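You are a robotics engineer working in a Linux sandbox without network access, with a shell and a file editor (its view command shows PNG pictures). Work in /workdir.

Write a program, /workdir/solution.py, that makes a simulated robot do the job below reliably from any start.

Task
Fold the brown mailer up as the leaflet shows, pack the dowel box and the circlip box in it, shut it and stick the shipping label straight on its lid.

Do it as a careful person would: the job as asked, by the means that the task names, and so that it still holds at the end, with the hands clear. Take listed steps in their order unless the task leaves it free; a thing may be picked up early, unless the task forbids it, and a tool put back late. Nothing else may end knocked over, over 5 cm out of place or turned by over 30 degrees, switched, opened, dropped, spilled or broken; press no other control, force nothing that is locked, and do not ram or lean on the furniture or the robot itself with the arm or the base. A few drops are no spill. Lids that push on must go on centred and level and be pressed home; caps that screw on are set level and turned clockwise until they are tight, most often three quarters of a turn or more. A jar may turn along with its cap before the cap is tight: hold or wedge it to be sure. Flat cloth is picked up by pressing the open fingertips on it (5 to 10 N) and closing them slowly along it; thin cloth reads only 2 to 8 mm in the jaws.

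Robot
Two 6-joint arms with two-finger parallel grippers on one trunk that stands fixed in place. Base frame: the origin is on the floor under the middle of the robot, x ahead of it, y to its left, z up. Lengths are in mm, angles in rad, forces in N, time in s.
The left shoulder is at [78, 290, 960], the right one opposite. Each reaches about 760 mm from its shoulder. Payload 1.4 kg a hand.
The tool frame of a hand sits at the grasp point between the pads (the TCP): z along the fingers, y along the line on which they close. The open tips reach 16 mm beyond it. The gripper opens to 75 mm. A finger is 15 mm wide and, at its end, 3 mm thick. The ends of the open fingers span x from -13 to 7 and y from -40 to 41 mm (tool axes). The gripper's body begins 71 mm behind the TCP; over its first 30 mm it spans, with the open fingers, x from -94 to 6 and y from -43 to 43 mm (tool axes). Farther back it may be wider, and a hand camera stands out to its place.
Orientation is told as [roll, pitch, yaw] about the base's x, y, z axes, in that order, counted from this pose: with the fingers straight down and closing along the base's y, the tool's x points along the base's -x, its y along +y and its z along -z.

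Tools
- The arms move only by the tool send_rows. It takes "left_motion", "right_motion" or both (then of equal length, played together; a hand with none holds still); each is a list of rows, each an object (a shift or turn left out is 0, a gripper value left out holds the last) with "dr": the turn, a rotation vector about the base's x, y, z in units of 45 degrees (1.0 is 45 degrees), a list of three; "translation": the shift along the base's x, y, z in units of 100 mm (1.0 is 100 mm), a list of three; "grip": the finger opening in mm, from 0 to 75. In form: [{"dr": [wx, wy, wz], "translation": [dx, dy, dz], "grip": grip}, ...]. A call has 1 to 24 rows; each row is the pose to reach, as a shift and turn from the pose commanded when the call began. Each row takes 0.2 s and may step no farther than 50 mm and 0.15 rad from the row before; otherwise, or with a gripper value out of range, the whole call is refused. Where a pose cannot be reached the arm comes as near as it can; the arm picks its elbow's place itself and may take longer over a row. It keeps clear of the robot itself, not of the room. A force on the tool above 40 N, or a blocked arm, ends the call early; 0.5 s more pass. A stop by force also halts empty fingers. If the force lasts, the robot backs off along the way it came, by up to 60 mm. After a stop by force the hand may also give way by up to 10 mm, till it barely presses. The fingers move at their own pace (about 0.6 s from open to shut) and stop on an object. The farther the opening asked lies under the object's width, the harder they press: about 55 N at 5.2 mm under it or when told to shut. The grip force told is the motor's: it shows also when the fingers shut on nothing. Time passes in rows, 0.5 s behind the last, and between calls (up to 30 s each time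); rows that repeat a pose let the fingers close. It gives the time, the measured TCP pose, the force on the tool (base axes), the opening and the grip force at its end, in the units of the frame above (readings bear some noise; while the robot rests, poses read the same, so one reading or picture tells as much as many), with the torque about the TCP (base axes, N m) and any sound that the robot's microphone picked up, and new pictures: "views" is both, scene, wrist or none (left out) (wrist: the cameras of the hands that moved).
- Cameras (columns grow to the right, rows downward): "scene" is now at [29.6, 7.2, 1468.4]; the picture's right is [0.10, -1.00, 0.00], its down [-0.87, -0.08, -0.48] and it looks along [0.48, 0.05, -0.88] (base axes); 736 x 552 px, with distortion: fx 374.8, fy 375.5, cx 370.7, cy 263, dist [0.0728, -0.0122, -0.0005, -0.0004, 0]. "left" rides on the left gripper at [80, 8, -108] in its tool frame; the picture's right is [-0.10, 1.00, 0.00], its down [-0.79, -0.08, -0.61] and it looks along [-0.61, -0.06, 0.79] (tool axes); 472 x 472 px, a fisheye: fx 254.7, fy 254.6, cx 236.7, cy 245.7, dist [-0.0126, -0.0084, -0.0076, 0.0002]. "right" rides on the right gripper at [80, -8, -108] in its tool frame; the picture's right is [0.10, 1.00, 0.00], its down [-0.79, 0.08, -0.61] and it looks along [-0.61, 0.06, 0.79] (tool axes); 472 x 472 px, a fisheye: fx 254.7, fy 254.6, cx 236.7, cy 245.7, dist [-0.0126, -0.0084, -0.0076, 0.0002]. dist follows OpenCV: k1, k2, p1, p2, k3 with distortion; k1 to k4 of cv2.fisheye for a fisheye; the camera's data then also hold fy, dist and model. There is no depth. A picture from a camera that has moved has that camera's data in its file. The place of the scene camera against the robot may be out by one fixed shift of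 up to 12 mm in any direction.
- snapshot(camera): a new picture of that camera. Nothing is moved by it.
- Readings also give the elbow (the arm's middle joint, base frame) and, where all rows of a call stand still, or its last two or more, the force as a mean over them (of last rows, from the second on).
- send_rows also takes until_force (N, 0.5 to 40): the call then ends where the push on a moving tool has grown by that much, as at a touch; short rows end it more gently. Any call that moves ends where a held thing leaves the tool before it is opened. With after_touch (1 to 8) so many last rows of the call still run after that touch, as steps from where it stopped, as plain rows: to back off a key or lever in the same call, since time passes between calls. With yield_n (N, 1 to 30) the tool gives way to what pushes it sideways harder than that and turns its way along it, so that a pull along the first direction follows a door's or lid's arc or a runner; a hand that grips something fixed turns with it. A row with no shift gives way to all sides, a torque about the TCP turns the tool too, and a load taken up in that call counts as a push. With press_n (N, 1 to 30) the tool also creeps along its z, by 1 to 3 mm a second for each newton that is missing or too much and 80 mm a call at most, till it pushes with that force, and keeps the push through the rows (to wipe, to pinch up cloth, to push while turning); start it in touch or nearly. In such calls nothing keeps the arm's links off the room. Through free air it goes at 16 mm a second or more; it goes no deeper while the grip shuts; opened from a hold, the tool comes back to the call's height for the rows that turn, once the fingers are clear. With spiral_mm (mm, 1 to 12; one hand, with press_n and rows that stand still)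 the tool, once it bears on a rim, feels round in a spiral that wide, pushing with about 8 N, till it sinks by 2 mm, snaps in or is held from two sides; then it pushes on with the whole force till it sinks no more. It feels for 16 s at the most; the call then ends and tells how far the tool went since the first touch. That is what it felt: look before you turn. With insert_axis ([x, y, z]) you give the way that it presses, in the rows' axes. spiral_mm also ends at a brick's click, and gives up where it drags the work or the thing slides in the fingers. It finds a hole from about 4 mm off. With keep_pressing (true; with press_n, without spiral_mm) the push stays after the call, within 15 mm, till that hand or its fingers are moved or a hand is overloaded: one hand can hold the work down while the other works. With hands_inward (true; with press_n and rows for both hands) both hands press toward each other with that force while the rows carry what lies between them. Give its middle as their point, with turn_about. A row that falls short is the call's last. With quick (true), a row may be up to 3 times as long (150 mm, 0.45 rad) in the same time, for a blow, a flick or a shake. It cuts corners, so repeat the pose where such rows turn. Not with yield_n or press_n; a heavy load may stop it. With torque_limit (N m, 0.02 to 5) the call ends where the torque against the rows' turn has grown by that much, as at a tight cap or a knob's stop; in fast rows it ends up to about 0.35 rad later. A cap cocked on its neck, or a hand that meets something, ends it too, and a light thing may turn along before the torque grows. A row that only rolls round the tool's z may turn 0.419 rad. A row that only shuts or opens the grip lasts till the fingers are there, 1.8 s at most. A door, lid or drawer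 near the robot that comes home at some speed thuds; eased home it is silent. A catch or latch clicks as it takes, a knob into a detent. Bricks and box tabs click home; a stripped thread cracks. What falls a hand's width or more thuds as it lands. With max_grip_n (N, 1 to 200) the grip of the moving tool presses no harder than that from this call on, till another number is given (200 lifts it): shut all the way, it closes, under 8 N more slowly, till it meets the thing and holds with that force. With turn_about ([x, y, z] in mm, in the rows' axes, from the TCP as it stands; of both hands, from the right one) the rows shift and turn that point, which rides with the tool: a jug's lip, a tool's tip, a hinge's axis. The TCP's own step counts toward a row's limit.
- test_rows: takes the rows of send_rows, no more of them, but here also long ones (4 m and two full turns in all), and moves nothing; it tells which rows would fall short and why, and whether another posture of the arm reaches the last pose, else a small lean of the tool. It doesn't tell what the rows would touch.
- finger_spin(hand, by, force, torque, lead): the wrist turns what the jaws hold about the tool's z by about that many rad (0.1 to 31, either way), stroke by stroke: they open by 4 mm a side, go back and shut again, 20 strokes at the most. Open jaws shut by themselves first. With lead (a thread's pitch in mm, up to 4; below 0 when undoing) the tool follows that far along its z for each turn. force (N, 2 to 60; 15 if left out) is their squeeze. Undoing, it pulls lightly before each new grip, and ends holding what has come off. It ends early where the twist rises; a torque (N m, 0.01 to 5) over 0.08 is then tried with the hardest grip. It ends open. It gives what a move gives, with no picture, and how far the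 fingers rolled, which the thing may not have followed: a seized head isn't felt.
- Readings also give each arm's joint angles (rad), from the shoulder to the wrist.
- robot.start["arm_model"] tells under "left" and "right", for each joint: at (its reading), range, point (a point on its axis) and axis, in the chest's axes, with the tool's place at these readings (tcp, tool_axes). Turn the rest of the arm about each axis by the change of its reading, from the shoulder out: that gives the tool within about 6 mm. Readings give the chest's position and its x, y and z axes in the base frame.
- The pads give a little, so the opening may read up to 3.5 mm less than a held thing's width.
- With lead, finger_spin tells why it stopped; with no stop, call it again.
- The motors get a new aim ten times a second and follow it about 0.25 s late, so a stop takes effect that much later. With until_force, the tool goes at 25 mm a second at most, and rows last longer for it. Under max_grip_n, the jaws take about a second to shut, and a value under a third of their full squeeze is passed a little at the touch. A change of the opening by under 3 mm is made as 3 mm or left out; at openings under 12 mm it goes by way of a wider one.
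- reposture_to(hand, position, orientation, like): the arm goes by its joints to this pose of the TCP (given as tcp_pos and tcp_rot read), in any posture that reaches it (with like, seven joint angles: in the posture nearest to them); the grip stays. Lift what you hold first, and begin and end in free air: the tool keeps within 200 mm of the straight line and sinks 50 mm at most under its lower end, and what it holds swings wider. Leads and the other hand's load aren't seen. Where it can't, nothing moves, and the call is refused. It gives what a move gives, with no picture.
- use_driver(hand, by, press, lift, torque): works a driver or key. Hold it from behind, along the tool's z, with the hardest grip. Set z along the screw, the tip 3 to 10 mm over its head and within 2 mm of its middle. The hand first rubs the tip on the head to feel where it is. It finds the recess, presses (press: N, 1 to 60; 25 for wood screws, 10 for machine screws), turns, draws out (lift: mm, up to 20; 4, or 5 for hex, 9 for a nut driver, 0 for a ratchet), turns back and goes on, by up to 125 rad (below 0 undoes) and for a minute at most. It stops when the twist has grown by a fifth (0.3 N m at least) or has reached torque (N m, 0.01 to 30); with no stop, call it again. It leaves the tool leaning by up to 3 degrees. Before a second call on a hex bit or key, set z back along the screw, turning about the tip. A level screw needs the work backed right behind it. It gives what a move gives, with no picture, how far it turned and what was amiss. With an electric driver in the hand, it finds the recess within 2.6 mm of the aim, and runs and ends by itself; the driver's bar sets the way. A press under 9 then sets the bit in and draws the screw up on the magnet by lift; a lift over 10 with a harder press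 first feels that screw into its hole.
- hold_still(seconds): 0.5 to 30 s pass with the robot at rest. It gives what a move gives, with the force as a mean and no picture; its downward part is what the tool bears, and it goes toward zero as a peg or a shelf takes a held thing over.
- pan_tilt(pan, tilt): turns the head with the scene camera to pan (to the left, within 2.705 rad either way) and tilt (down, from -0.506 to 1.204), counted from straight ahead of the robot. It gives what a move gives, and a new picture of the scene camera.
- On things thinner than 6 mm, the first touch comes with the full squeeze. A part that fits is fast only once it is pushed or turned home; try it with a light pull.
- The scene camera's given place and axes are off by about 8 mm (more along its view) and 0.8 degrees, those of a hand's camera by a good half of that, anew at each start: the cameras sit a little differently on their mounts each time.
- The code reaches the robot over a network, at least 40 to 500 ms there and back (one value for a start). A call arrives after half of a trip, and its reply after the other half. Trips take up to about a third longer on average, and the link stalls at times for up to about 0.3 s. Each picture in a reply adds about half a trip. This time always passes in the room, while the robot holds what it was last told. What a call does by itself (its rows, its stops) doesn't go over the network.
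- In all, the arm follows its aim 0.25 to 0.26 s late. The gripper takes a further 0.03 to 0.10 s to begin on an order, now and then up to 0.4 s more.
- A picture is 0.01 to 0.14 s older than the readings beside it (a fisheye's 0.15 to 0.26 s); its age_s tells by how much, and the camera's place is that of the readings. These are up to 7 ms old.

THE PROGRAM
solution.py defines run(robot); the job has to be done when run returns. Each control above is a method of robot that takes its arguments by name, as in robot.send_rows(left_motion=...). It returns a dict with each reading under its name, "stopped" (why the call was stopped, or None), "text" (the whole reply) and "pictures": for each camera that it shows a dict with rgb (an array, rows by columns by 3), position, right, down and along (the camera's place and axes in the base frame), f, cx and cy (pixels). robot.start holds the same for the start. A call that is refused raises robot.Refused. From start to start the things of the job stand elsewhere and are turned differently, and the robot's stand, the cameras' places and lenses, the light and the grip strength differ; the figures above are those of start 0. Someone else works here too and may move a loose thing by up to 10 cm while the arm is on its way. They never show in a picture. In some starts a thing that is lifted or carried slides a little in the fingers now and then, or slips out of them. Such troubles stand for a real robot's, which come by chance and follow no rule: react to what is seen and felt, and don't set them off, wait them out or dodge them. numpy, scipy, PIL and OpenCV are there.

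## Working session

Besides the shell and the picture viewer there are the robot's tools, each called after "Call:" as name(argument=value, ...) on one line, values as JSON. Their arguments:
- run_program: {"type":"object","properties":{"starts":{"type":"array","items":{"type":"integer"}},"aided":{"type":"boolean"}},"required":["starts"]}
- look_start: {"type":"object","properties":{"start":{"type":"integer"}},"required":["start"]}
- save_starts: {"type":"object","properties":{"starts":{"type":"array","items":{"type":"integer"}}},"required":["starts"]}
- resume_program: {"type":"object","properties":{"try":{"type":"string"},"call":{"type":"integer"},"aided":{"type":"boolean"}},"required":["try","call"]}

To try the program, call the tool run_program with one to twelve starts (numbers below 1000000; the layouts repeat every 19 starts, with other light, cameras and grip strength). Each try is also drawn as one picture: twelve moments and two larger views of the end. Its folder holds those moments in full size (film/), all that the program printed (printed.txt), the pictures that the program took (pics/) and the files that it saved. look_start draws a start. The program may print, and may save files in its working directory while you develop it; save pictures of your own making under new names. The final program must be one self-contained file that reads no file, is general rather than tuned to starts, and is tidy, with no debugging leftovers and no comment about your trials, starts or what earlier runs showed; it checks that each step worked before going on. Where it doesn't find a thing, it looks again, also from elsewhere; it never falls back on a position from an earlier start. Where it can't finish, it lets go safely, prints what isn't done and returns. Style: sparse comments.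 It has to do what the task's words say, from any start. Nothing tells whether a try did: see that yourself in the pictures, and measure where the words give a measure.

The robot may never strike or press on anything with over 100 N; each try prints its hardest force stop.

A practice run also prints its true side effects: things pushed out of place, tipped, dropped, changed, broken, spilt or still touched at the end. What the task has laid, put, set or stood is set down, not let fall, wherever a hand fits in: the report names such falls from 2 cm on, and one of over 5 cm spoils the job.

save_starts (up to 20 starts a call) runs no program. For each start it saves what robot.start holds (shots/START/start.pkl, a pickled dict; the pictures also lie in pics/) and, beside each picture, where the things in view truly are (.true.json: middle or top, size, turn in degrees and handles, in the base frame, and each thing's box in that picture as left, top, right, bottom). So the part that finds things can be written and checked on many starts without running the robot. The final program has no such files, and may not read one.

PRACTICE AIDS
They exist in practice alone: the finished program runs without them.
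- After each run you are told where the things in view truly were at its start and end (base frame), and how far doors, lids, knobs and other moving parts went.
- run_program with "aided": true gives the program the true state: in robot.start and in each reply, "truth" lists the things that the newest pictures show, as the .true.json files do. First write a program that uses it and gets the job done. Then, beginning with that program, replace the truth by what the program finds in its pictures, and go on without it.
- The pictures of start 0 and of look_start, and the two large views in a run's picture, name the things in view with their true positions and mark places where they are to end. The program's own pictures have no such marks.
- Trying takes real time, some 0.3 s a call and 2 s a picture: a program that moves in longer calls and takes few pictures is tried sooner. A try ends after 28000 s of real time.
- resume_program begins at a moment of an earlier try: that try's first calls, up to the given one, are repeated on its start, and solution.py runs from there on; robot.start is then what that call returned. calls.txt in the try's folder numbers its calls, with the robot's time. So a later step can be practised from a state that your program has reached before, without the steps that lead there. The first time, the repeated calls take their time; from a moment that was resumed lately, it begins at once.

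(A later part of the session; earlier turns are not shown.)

View /workdir/v/m0.jpg

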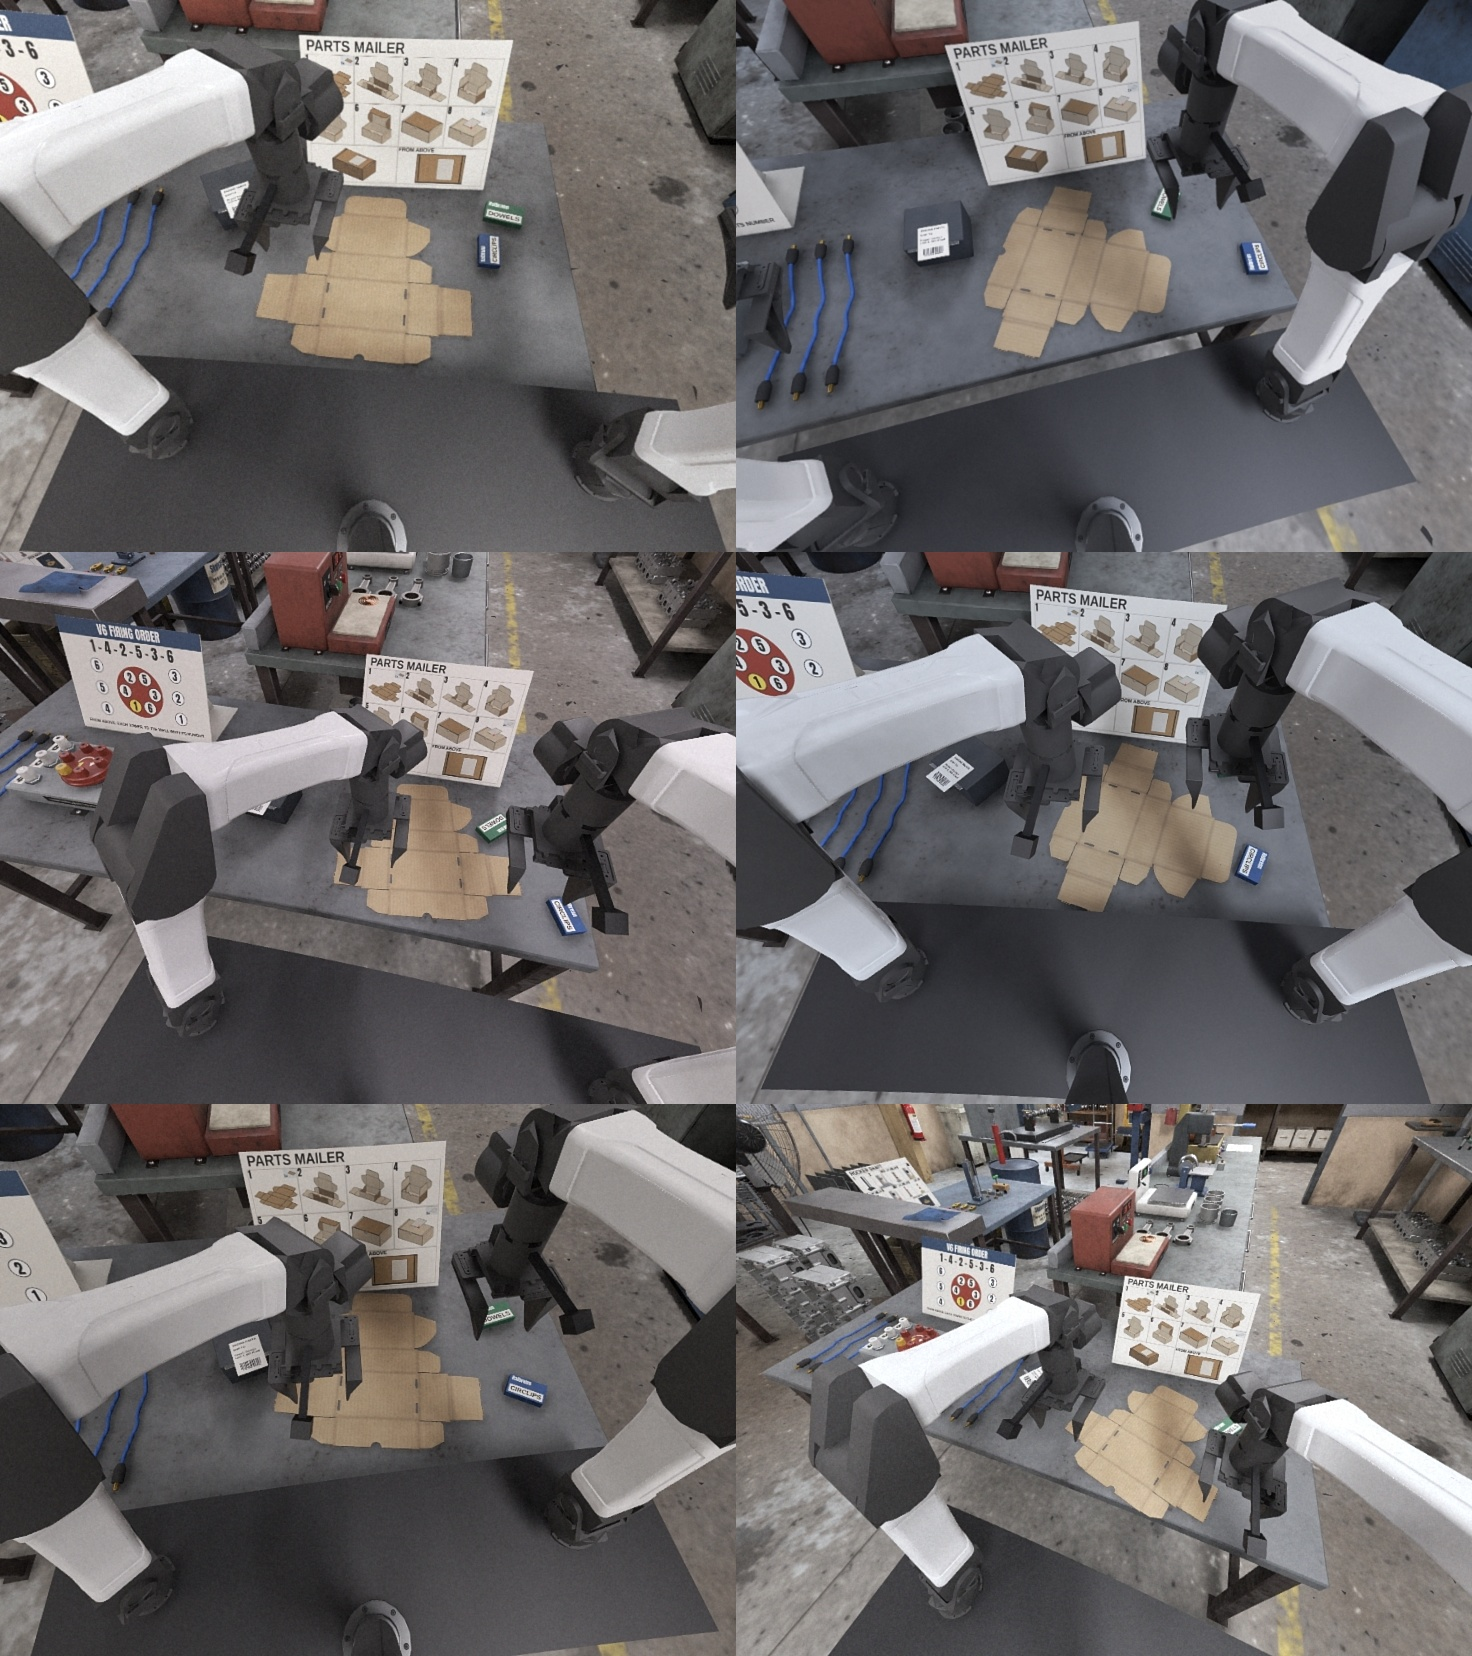

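View /workdir/v/m6.jpg

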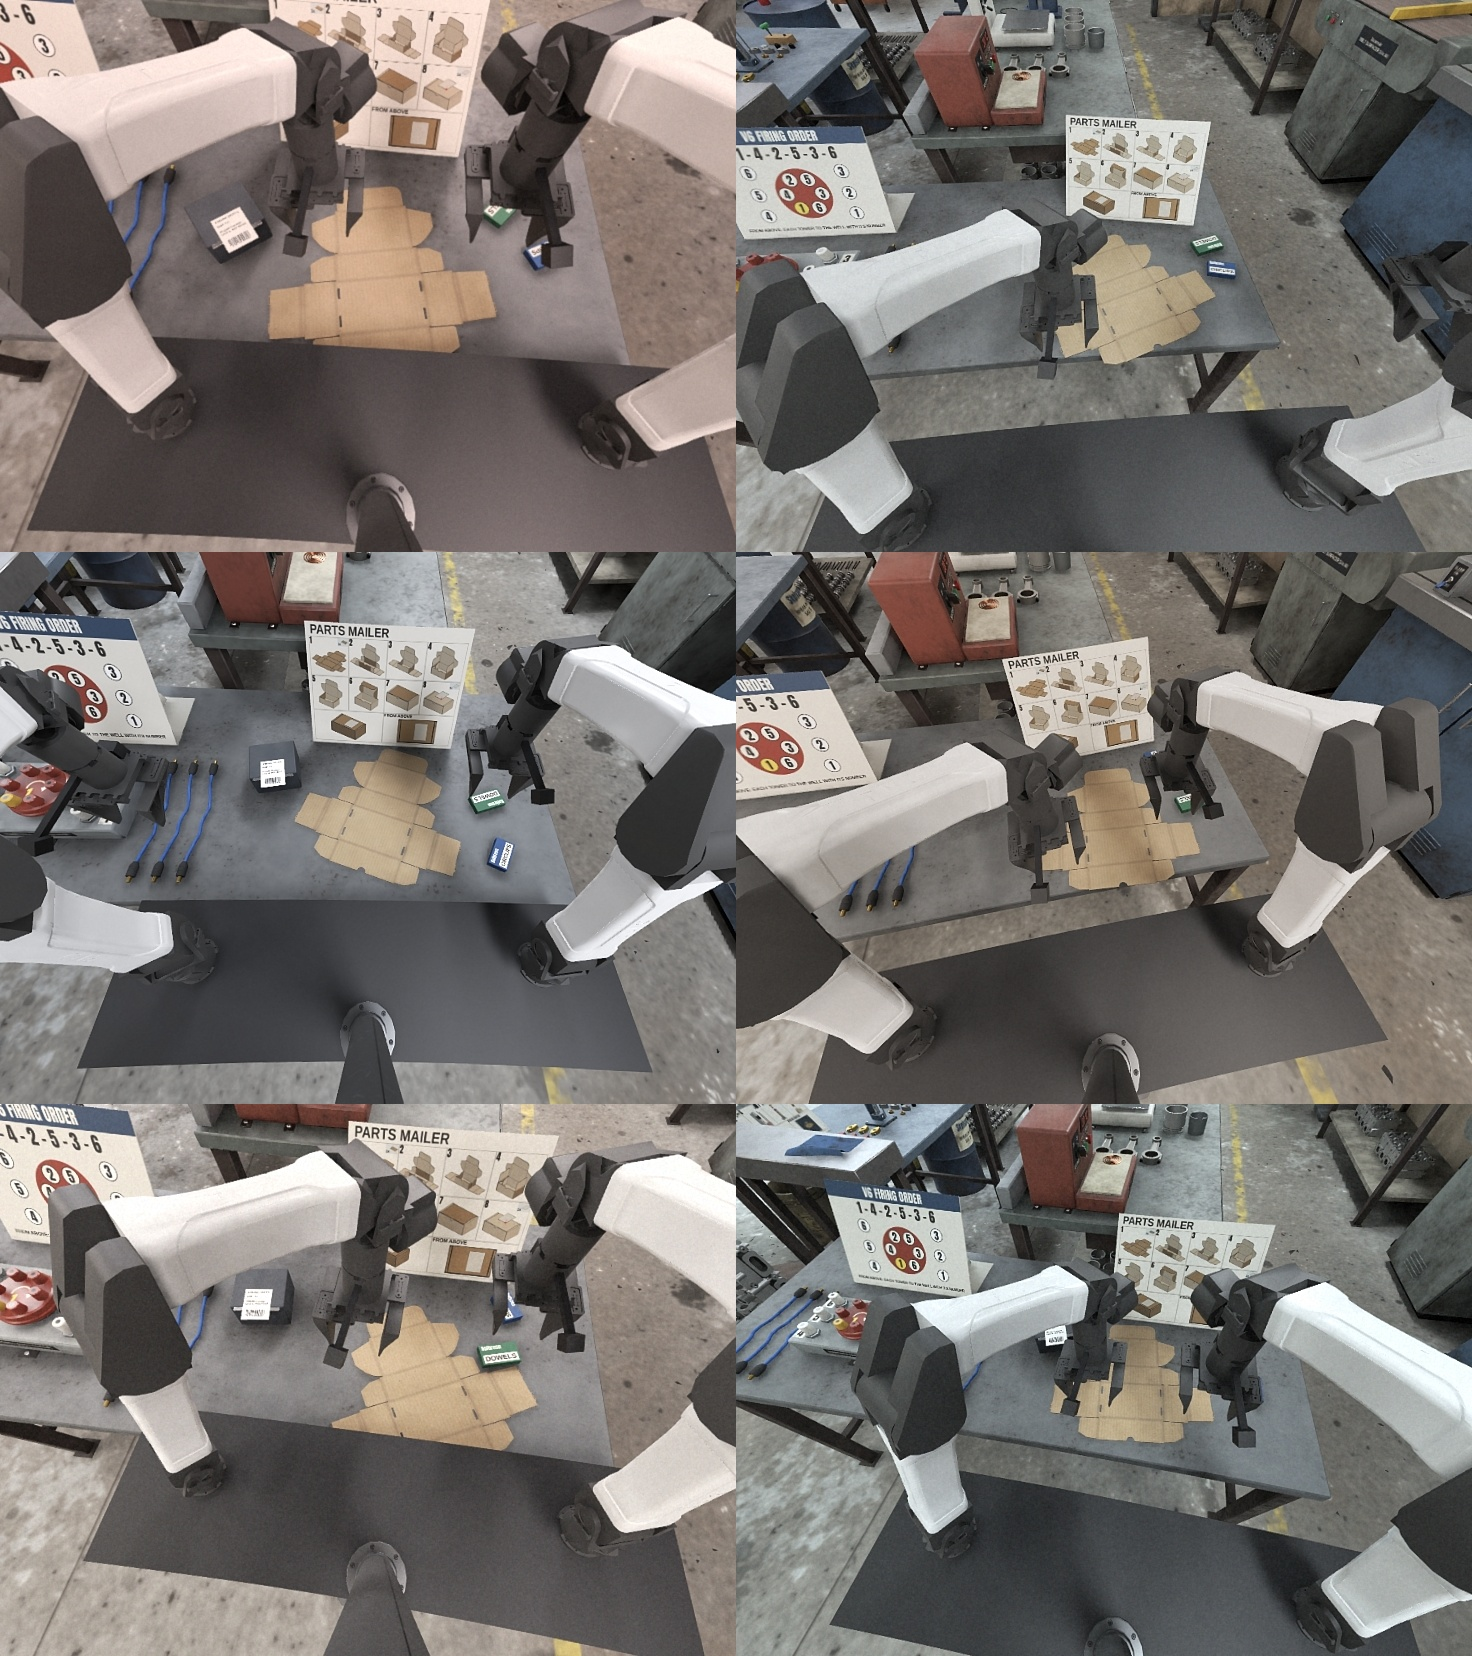

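View /workdir/v/m12.jpg

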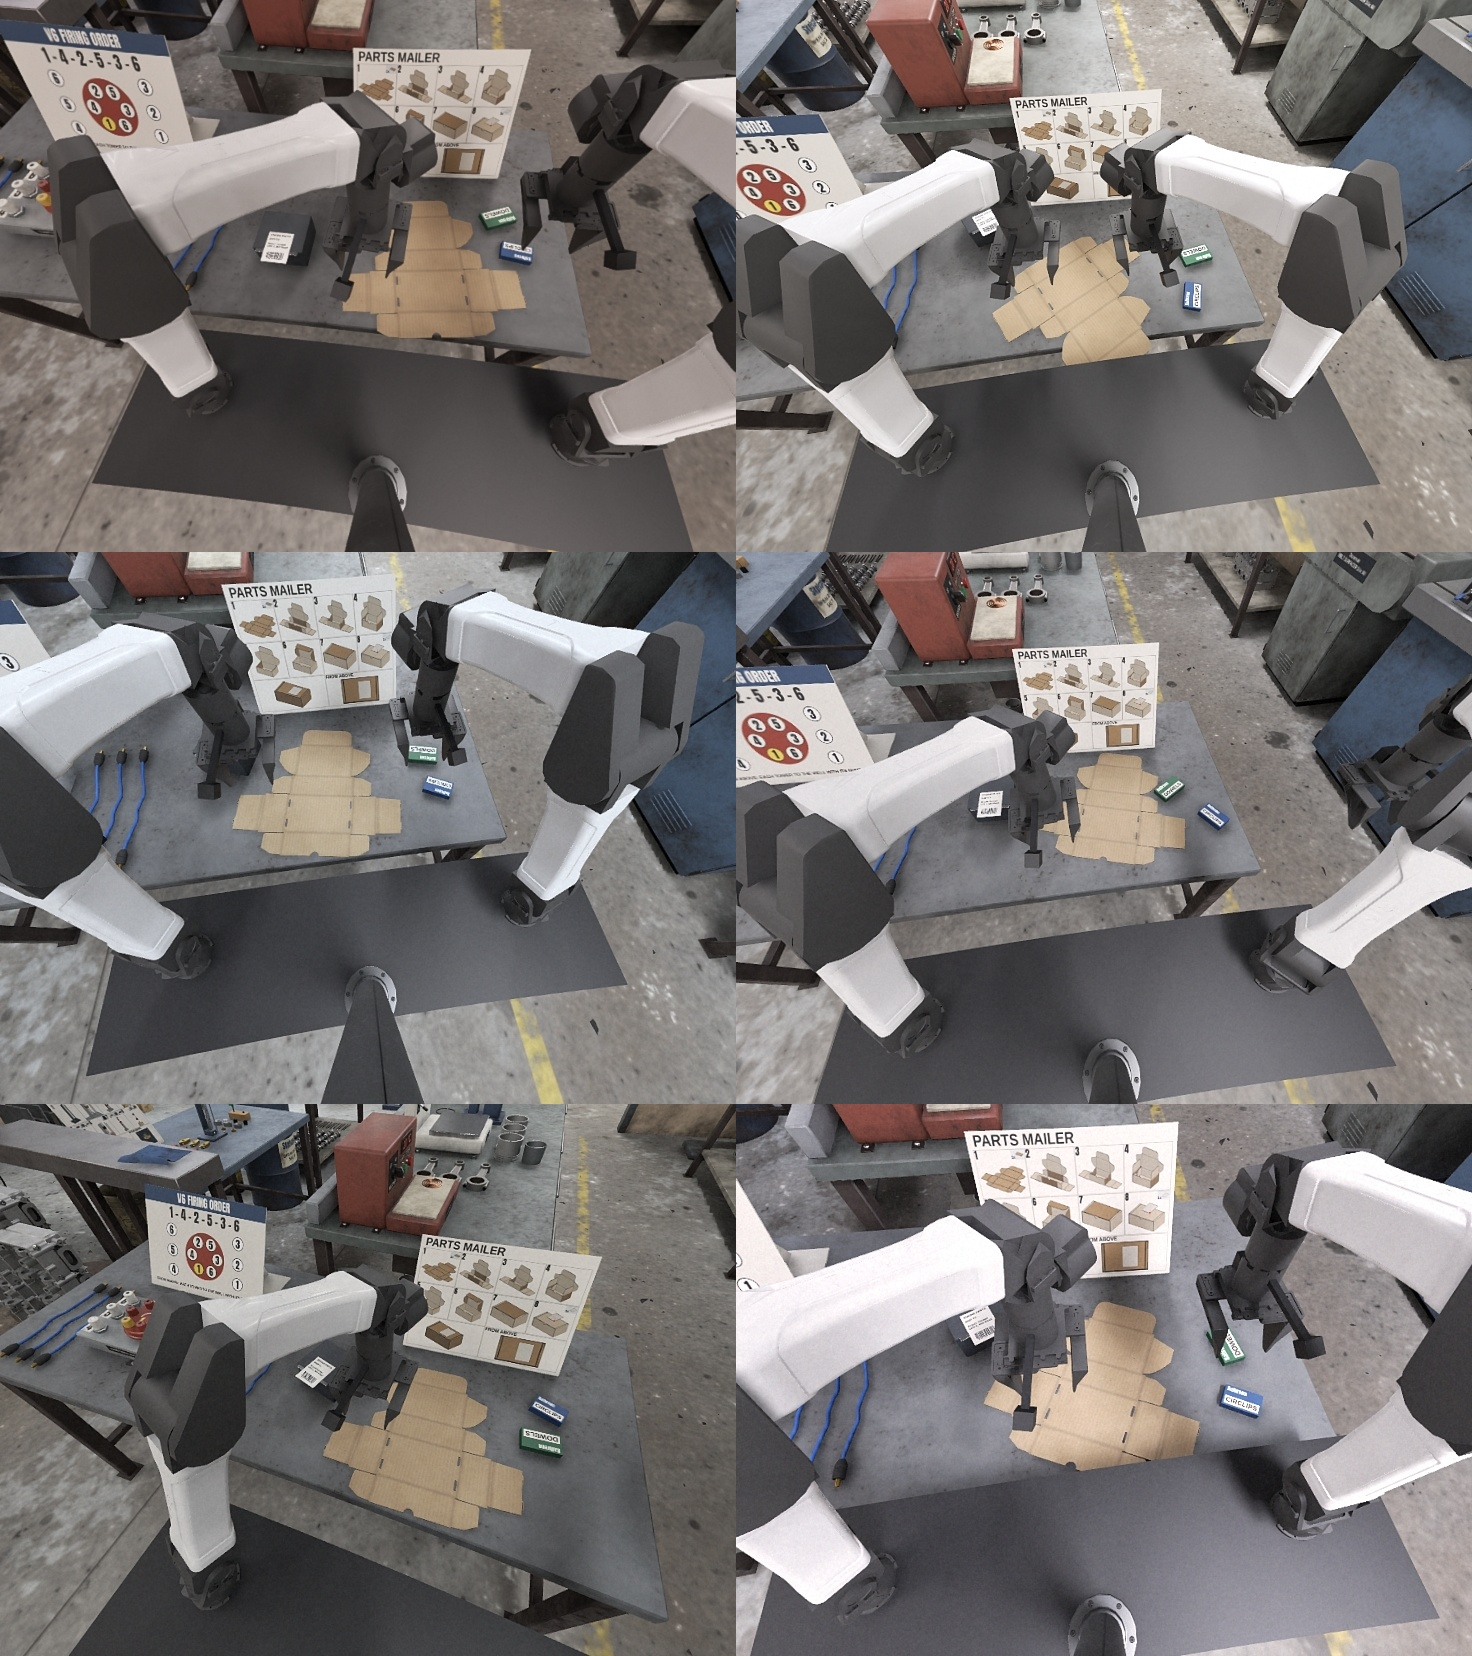

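```bash
cd /workdir; cat > /tmp/a.py <<'E'
import cv2,numpy as np
im=cv2.imread('shots/17/pics/000_scene.png')
a=cv2.resize(im[10:180,220:450],None,fx=4,fy=4,interpolation=cv2.INTER_CUBIC)
im=cv2.imread('shots/1/pics/000_scene.png')
b=cv2.resize(im[20:190,200:430],None,fx=4,fy=4,interpolation=cv2.INTER_CUBIC)
cv2.imwrite('v/a.png',np.hstack([a,b]))
E
python3 /tmp/a.py; pip list 2>/dev/null
```

```text
(no output)
```

View /workdir/v/a.png

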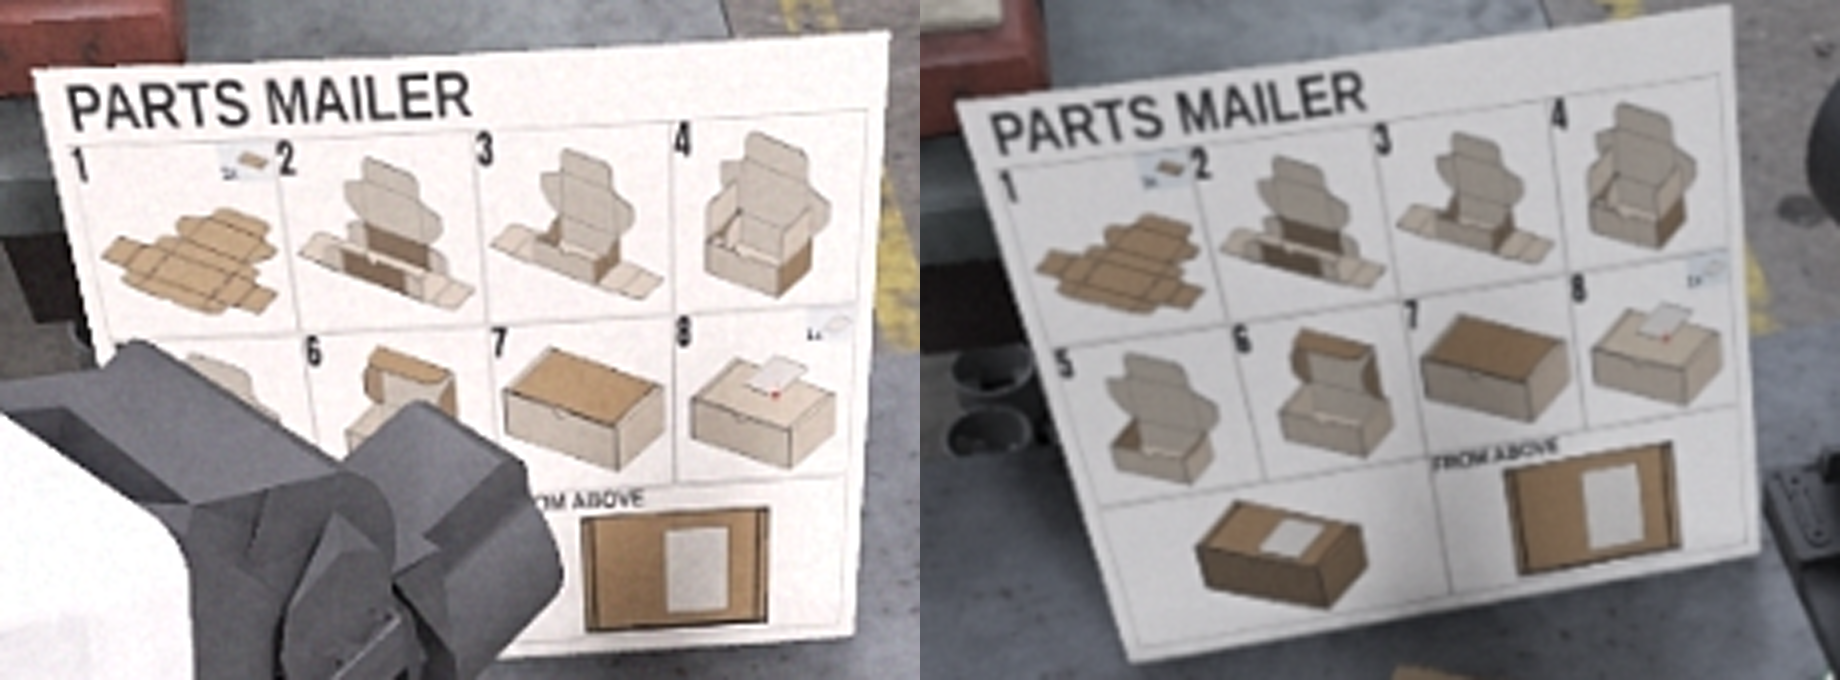

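```bash
cd /workdir; cat > lib0.py <<'E'
X=1
E
cat > solution.py <<'E'
import numpy as np, os, sys, time, json
from scipy.spatial.transform import Rotation as Rot
R0=np.diag([-1.,1,-1])
def rpy(a): return Rot.from_euler('xyz',a).as_matrix()@R0
def run(robot):
    print(os.getcwd(), os.listdir('.'), sys.path, os.path.exists('/workdir/lib0.py'))
    print([m for m in dir(robot) if not m.startswith('_')])
    st=robot.start
    cmd={h:(np.array(st[h+'_tcp_pos']),rpy(st[h+'_tcp_rot'])) for h in('left','right')}
    def move(h,p,R,grip=None,views='none',**k):
        p0,Ra=cmd[h]; p=np.array(p,float)
        w=Rot.from_matrix(R@Ra.T).as_rotvec(); d=p-p0
        n=int(max(2,np.ceil(max(np.linalg.norm(d)/40,np.linalg.norm(w)/0.14))))
        rows=[dict(translation=list(d*(i+1)/n/100),dr=list(w*(i+1)/n/(np.pi/4))) for i in range(n)]
        if grip is not None: rows[0]['grip']=grip
        t=time.time()
        r=robot.send_rows(**{h+'_motion':rows},views=views,**k)
        print('>>',h,p,time.time()-t); print(r['text'])
        cmd[h]=(p,R)
        return r
    r=move('left',[330,60,900],rpy([0,0,0]),views='both')
    print(r.keys()); print(r.get('truth'))
    r=move('left',[560,-10,900],rpy([0,-0.6,0]),views='wrist')
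    r=move('left',[480,330,900],rpy([0,0,0]),views='both')
    r=move('left',[350,120,950],rpy([0,0,-1.2]),views='none')
    r=move('right',[350,-80,900],rpy([0,0,0]),views='both')
    robot.snapshot(camera='left')
    r=move('right',[350,-80,900],rpy([0,0,1.57]),grip=0,views='both')
    robot.snapshot(camera='left')
    r=robot.test_rows(right_motion=[dict(translation=[0,0,-1],dr=[0,0,0]),dict(translation=[6,0,-1],dr=[0,0,0])])
    print(r)
E
```

```text
(no output)
```

Call:
run_program(starts=[0], aided=true)

```text
start 0: the program ran to its end; ended at 17 s after 9 calls; force stops 0; side effects: none; picture: runs/002_start0/film.png
truly, at the start (base frame, mm): brown mailer middle [323.0, 43.0, 741.0], turned -91.0 degrees; dowel box middle [564.0, -256.0, 748.0], turned -102.0 degrees; brown mailer inside top [327.0, 42.0, 743.0], turned -91.0 degrees; circlip box middle [464.0, -216.0, 749.0], turned -3.0 degrees; shipping label middle [511.0, 326.0, 815.0], turned -60.0 degrees; brown mailer left outer wall middle [325.0, 162.0, 741.0], turned to -0.0 degrees (shut 90.0, open 0.0); brown mailer left wall top middle [326.0, 195.0, 741.0], turned to 0.0 degrees (shut 90.0, open 0.0); brown mailer left front ear middle [242.0, 153.0, 741.0], turned to -0.0 degrees (shut 90.0, open 0.0); brown mailer left inner wall middle [326.0, 229.0, 741.0], turned to 0.0 degrees (shut 90.0, open 0.0); brown mailer left back ear middle [408.0, 150.0, 741.0], turned to 0.0 degrees (shut 90.0, open 0.0); brown mailer front wall middle [239.0, 44.0, 741.0], turned to 0.0 degrees (shut 90.0, open 0.0); brown mailer back wall middle [408.0, 41.0, 741.0], turned to -0.0 degrees (shut 90.0, open 0.0); brown mailer left lid wing middle [493.0, 139.0, 741.0], turned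 to 0.0 degrees (shut 90.0, open 0.0); brown mailer lid middle [491.0, 40.0, 741.0], turned to -0.0 degrees (shut 90.0, open 0.0); brown mailer right front ear middle [238.0, -65.0, 741.0], turned to -0.0 degrees (shut 90.0, open 0.0); brown mailer right outer wall middle [321.0, -76.0, 741.0], turned to -0.0 degrees (shut 90.0, open 0.0)
truly, at the end (base frame, mm): brown mailer middle [323.0, 43.0, 741.0], turned -91.0 degrees; dowel box middle [564.0, -256.0, 748.0], turned -102.0 degrees; brown mailer inside top [327.0, 42.0, 743.0], turned -91.0 degrees; circlip box middle [464.0, -216.0, 749.0], turned -3.0 degrees; shipping label middle [511.0, 326.0, 815.0], turned -60.0 degrees; brown mailer right outer wall middle [321.0, -76.0, 741.0], turned to -0.0 degrees (shut 90.0, open 0.0); brown mailer right wall top middle [321.0, -110.0, 741.0], turned to 0.0 degrees (shut 90.0, open 0.0); brown mailer right back ear middle [404.0, -68.0, 741.0], turned to 0.0 degrees (shut 90.0, open 0.0); brown mailer right inner wall middle [320.0, -144.0, 741.0], turned to 0.0 degrees (shut 90.0, open 0.0); brown mailer right front ear middle [238.0, -65.0, 741.0], turned to -0.0 degrees (shut 90.0, open 0.0); brown mailer right lid wing middle [489.0, -60.0, 741.0], turned to 0.0 degrees (shut 90.0, open 0.0); brown mailer back wall middle [408.0, 41.0, 741.0], turned to -0.0 degrees (shut 90.0, open 0.0); brown mailer left outer wall middle [325.0, 162.0, 741.0], turned to -0.0 degrees (shut 90.0, open 0.0); brown mailer left back ear middle [408.0, 150.0, 741.0], turned to 0.0 degrees (shut 90.0, open 0.0); brown mailer left wall top middle [326.0, 195.0, 741.0], turned to 0.0 degrees (shut 90.0, open 0.0); brown mailer left inner wall middle [326.0, 229.0, 741.0], turned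 to 0.0 degrees (shut 90.0, open 0.0)
truly, parts that move: brown mailer left outer wall turns from 90 (shut) to 0 (open) degrees: -0 at the start, -0 to -0 on the way, -0 at the end; brown mailer left wall top turns from 90 (shut) to 0 (open) degrees: 0 at the start, 0 to 0 on the way, 0 at the end; brown mailer left front ear turns from 90 (shut) to 0 (open) degrees: -0 at the start, -0 to -0 on the way, -0 at the end; brown mailer left inner wall turns from 90 (shut) to 0 (open) degrees: 0 at the start, 0 to 0 on the way, 0 at the end; brown mailer left back ear turns from 90 (shut) to 0 (open) degrees: 0 at the start, 0 to 0 on the way, 0 at the end; brown mailer front wall turns from 90 (shut) to 0 (open) degrees: 0 at the start, 0 to 0 on the way, 0 at the end; brown mailer back wall turns from 90 (shut) to 0 (open) degrees: -0 at the start, -0 to -0 on the way, -0 at the end; brown mailer left lid wing turns from 90 (shut) to 0 (open) degrees: 0 at the start, 0 to 0 on the way, 0 at the end
': 0, 'foot_top_z': [740.0, 758.0]}, {'name': 'shipping label', 'centre': [511.0, 326.0, 815.0], 'size': [60.0, 80.0, 0.0], 'yaw': -60.0, 'tilt': 0, 'foot_top_z': [815.0, 816.0]}, {'name': 'brown mailer right outer wall', 'centre': [321.0, -76.0, 741.0], 'moves': 'turns', 'axis': [-1.0, 0.02, 0.0], 'pivot': [322.0, -46.0, 741.0], 'now': -0.0, 'shut_open': [90.0, 0.0]}, {'name': 'brown mailer right wall top', 'centre': [321.0, -110.0, 741.0], 'moves': 'turns', 'axis': [-1.0, 0.02, 0.0], 'pivot': [321.0, -107.0, 741.0], 'now': 0.0, 'shut_open': [90.0, 0.0]}, {'name': 'brown mailer right back ear', 'centre': [404.0, -68.0, 741.0], 'handles': [[400.0, -86.0, 741.0]], 'moves': 'turns', 'axis': [-1.0, 0.02, 0.0], 'pivot': [407.0, -44.0, 741.0], 'now': 0.0, 'shut_open': [90.0, 0.0]},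 {'name': 'brown mailer right inner wall', 'centre': [320.0, -144.0, 741.0], 'handles': [[320.0, -166.0, 741.0]], 'moves': 'turns', 'axis': [-1.0, 0.02, 0.0], 'pivot': [320.0, -114.0, 741.0], 'now': 0.0, 'shut_open': [90.0, 0.0]}, {'name': 'brown mailer right front ear', 'centre': [238.0, -65.0, 741.0], 'handles': [[242.0, -83.0, 741.0]], 'moves': 'turns', 'axis': [-1.0, 0.02, 0.0], 'pivot': [236.0, -41.0, 741.0], 'now': -0.0, 'shut_open': [90.0, 0.0]}, {'name': 'brown mailer right lid wing', 'centre': [489.0, -60.0, 741.0], 'handles': [[500.0, -81.0, 741.0]], 'moves': 'turns', 'axis': [-1.0, 0.02, 0.0], 'pivot': [488.0, -37.0, 741.0], 'now': 0.0, 'shut_open': [90.0, 0.0]}, {'name': 'brown mailer back wall', 'centre': [408.0, 41.0, 741.0], 'moves': 'turns', 'axis': [-0.02, -1.0, 0.0], 'pivot': [377.0, 42.0, 741.0], 'now': -0.0, 'shut_open': [90.0, 0.0]}, {'name': 'brown mailer left outer wall', 'centre': [325.0, 162.0, 741.0], 'moves': 'turns', 'axis': [1.0, -0.02, 0.0], 'pivot': [325.0, 131.0, 741.0], 'now': -0.0, 'shut_open': [90.0, 0.0]}, {'name': 'brown mailer left back ear', 'centre': [408.0, 150.0, 741.0], 'handles': [[404.0, 168.0, 741.0]], 'moves': 'turns', 'axis': [1.0, -0.02, 0.0], 'pivot': [410.0, 126.0, 741.0], 'now': 0.0, 'shut_open': [90.0, 0.0]}, {'name': 'brown mailer left wall top', 'centre': [326.0, 195.0, 741.0], 'moves': 'turns', 'axis': [1.0, -0.02, 0.0], 'pivot': [326.0, 192.0, 741.0], 'now': 0.0, 'shut_open': [90.0, 0.0]}, {'name': 'brown mailer left inner wall', 'centre': [326.0, 229.0, 741.0], 'handles': [[327.0, 251.0, 741.0]], 'moves': 'turns', 'axis': [1.0, -0.02, 0.0], 'pivot': [326.0, 199.0, 741.0], 'now': 0.0, 'shut_open': [90.0, 0.0]}], 'pictures': {}}
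```

```bash
cd /workdir; ls -R runs | head -60; cat runs/002_start0/calls.txt | cut -c1-300; cut -c1-600 runs/002_start0/printed.txt | head -70; tail -1 runs/002_start0/printed.txt | cut -c1-1500
```

```text
runs:
002_start0

runs/002_start0:
calls.txt
film
film.png
pics
printed.txt
solution.py

runs/002_start0/film:
00_0s.png
01_0s.png
02_2s.png
03_2s.png
04_7s.png
05_7s.png
06_13s.png
07_13s.png
08_15s.png
09_15s.png
10_17s.png
11_17s.png

runs/002_start0/pics:
000_left.json
000_left.png
000_right.json
000_right.png
000_scene.json
000_scene.png
001_left.json
001_left.png
001_scene.json
001_scene.png
002_left.json
002_left.png
003_left.json
003_left.png
003_scene.json
003_scene.png
005_right.json
005_right.png
005_scene.json
005_scene.png
006_left.json
006_left.png
007_right.json
007_right.png
007_scene.json
007_scene.png
008_left.json
008_left.png
1 1.5 s send_rows
2 4.0 s send_rows
3 6.9 s send_rows
4 9.8 s send_rows
5 12.8 s send_rows
6 13.4 s snapshot
7 15.4 s send_rows
8 16.0 s snapshot
9 16.4 s test_rows
['Refused', 'start']
>> left [330.  60. 900.] 2.904332160949707
time_s: 1.5
left_tcp_pos: [328.6, 63.6, 901.3]
left_tcp_rot: [0.005, 0.0, -0.002]
left_force: [-1.1, 1.6, -0.6]
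left_moment: [0.02, 0.02, 0.01]
left_finger_gap: 74.9
left_grip_force: 0.1
left_joint angles: [0.649, 0.496, 0.0, 1.517, 1.133, 1.574, 0.648]
left_elbow: [176.0, 212.1, 1192.1]
right_tcp_pos: [262.3, -465.8, 1003.4]
right_tcp_rot: [-0.012, -0.002, -0.003]
right_force: [-1.0, -0.2, -0.2]
right_moment: [0.02, 0.0, 0.02]
right_finger_gap: 74.9
right_grip_force: 0.0
right_joint angles: [-0.588, 0.089, 0.0, 1.639, 1.405, 1.58, -0.583]
right_elbow: [96.0, -324.0, 1222.9]
left joints allow a turn about the tool's z of: [2.793, -1.396]
chest position: [0.1, 0.1, 960.0]
chest axes: [[1.0, 0.0, 0.0], [0.0, 1.0, 0.0], [0.0, 0.0, 1.0]]
head pan, tilt: [0.096, 1.07]
dict_keys(['stopped', 'text', 'time_s', 'left_tcp_pos', 'left_tcp_rot', 'left_force', 'left_moment', 'left_finger_gap', 'left_grip_force', 'left_joint angles', 'left_elbow', 'right_tcp_pos', 'right_tcp_rot', 'right_force', 'right_moment', 'right_finger_gap', 'right_grip_force', 'right_joint angles', 'right_elbow', "left joints allow a turn about the tool's z of", 'chest position', 'chest axes', 'head pan, tilt', 'truth', 'pictures'])
[{'name': 'brown mailer', 'centre': [323.0, 43.0, 741.0], 'size': [176.0, 108.0, 3.0], 'yaw': -91.0, 'tilt': 0, 'foot_top_z': [740.0, 743.0]}, {'name': 'dowel box', 'centre': [564.0, -256.0, 748.0], 'size': [85.0, 50.0, 17.0], 'yaw': -102.0, 'tilt': 0, 'foot_top_z': [740.0, 757.0]}, {'name': 'brown mailer inside', 'top': [327.0, 42.0, 743.0], 'size': [132.0, 81.0], 'yaw': -91.0}, {'name': 'circlip box', 'centre': [464.0, -216.0, 749.0], 'size': [75.0, 45.0, 18.0], 'yaw': -3.0, 'tilt': 0, 'foot_top_z': [740.0, 758.0]}, {'name': 'shipping label', 'centre': [511.0, 326.0, 815.0], 'size': [60.0, 8
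>> left [560. -10. 900.] 3.046668291091919
time_s: 4.0
left_tcp_pos: [556.6, -13.3, 903.9]
left_tcp_rot: [-0.01, -0.6, 0.003]
left_force: [-3.0, 1.6, -0.6]
left_moment: [-0.03, 0.04, 0.0]
left_finger_gap: 74.9
left_grip_force: 0.0
left_joint angles: [0.618, 1.098, 0.0, 0.513, 1.018, 1.895, 0.532]
left_elbow: [268.1, 151.9, 1080.1]
right_tcp_pos: [262.2, -465.8, 1003.4]
right_tcp_rot: [-0.012, -0.002, -0.003]
right_force: [0.0, 0.7, -0.3]
right_moment: [0.01, -0.03, -0.03]
right_finger_gap: 74.9
right_grip_force: 0.1
right_joint angles: [-0.588, 0.089, 0.0, 1.639, 1.405, 1.58, -0.585]
right_elbow: [96.0, -324.0, 1222.9]
left joints allow a turn about the tool's z of: [0.175, -1.396]
chest position: [0.2, 0.1, 960.0]
chest axes: [[1.0, 0.0, -0.0001], [0.0, 1.0, 0.0], [0.0001, 0.0, 1.0]]
head pan, tilt: [0.096, 1.07]
>> left [480. 330. 900.] 4.2284746170043945
time_s: 6.9
left_tcp_pos: [480.0, 328.8, 901.2]
left_tcp_rot: [0.003, -0.005, 0.0]
left_force: [-2.9, 0.9, -0.3]
left_moment: [0.01, -0.01, 0.06]
left_finger_gap: 74.9
left_grip_force: 0.0
left_joint angles: [-0.061, 0.81, 0.0, 1.0, 1.325, 1.574, -0.059]
left_elbow: [271.1, 313.2, 1142.0]
right_tcp_pos: [262.5, -465.5, 1003.5]
right_tcp_rot: [-0.012, -0.002, -0.003]
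right_force: [0.4, -0.5, -0.5]
right_moment: [-0.06, 0.01, 0.0]
right_finger_gap: 74.9
right_grip_force: 0.1
right_joint angles: [-0.586, 0.089, 0.0, 1.639, 1.405, 1.58, -0.583]
right_elbow: [96.0, -324.0, 1222.9]
left joints allow a turn about the tool's z of: [1.92, -2.094]
chest position: [0.1, 0.1, 960.0]
chest axes: [[1.0, 0.0001, 0.0], [-0.0001, 1.0, 0.0], [0.0, 0.0, 1.0]]
head pan, tilt: [0.096, 1.07]
{'stopped': None, 'text': "right hand would fall short: row 2 (row 2: the arm can't take that pose from this posture; short by 454.0 mm and 0.0 rad; no clear posture reaches the last pose from here)", 'right hand would fall short': "row 2 (row 2: the arm can't take that pose from this posture; short by 454.0 mm and 0.0 rad; no clear posture reaches the last pose from here)", 'truth': [{'name': 'brown mailer', 'centre': [323.0, 43.0, 741.0], 'size': [176.0, 108.0, 3.0], 'yaw': -91.0, 'tilt': 0, 'foot_top_z': [740.0, 743.0]}, {'name': 'dowel box', 'centre': [564.0, -256.0, 748.0], 'size': [85.0, 50.0, 17.0], 'yaw': -102.0, 'tilt': 0, 'foot_top_z': [740.0, 757.0]}, {'name': 'brown mailer inside', 'top': [327.0, 42.0, 743.0], 'size': [132.0, 81.0], 'yaw': -91.0}, {'name': 'circlip box', 'centre': [464.0, -216.0, 749.0], 'size': [75.0, 45.0, 18.0], 'yaw': -3.0, 'tilt': 0, 'foot_top_z': [740.0, 758.0]}, {'name': 'shipping label', 'centre': [511.0, 326.0, 815.0], 'size': [60.0, 80.0, 0.0], 'yaw': -60.0, 'tilt': 0, 'foot_top_z': [815.0, 816.0]}, {'name': 'brown mailer right outer wall', 'centre': [321.0, -76.0, 741.0], 'moves': 'turns', 'axis': [-1.0, 0.02, 0.0], 'pivot': [322.0, -46.0, 741.0], 'now': -0.0, 'shut_open': [90.0, 0.0]}, {'name': 'brown mailer right wall top', 'centre': [321.0, -110.0, 741.0], 'moves': 'turns', 'axis': [-1.0, 0.02, 0.0], 'pivot': [321.0, -107.0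, 741.0], 'now': 0.0, 'shut_open': [90.0, 0.0]}, {'name': 'brown mailer right back ear', 'centre': [404.0, -68.0
```

```bash
cd /workdir; cat > mont.py <<'E'
import cv2,numpy as np,sys
# usage: mont.py out cols scale files...
out,cols,sc=sys.argv[1],int(sys.argv[2]),float(sys.argv[3])
ims=[]
for f in sys.argv[4:]:
    crop=None
    if ':' in f: f,c=f.split(':'); crop=list(map(int,c.split(',')))
    im=cv2.imread(f)
    if crop: im=im[crop[1]:crop[3],crop[0]:crop[2]]
    im=cv2.resize(im,None,fx=sc,fy=sc,interpolation=cv2.INTER_CUBIC if sc>1 else cv2.INTER_AREA)
    cv2.putText(im,f.split('/')[-1][:-4],(4,14),0,0.5,(0,255,255),1)
    ims.append(im)
H=max(i.shape[0] for i in ims);W=max(i.shape[1] for i in ims)
rows=(len(ims)+cols-1)//cols
M=np.zeros((rows*H,cols*W,3),np.uint8)
for k,i in enumerate(ims): M[k//cols*H:k//cols*H+i.shape[0],k%cols*W:k%cols*W+i.shape[1]]=i
cv2.imwrite(out,M)
E
P=runs/002_start0/pics; python3 mont.py v/a.png 2 1.7 $P/001_left.png $P/002_left.png $P/003_left.png $P/005_right.png;  python3 mont.py v/b.png 2 1.3 $P/005_scene.png $P/007_scene.png $P/006_left.png $P/008_left.png
```

```text
(no output)
```

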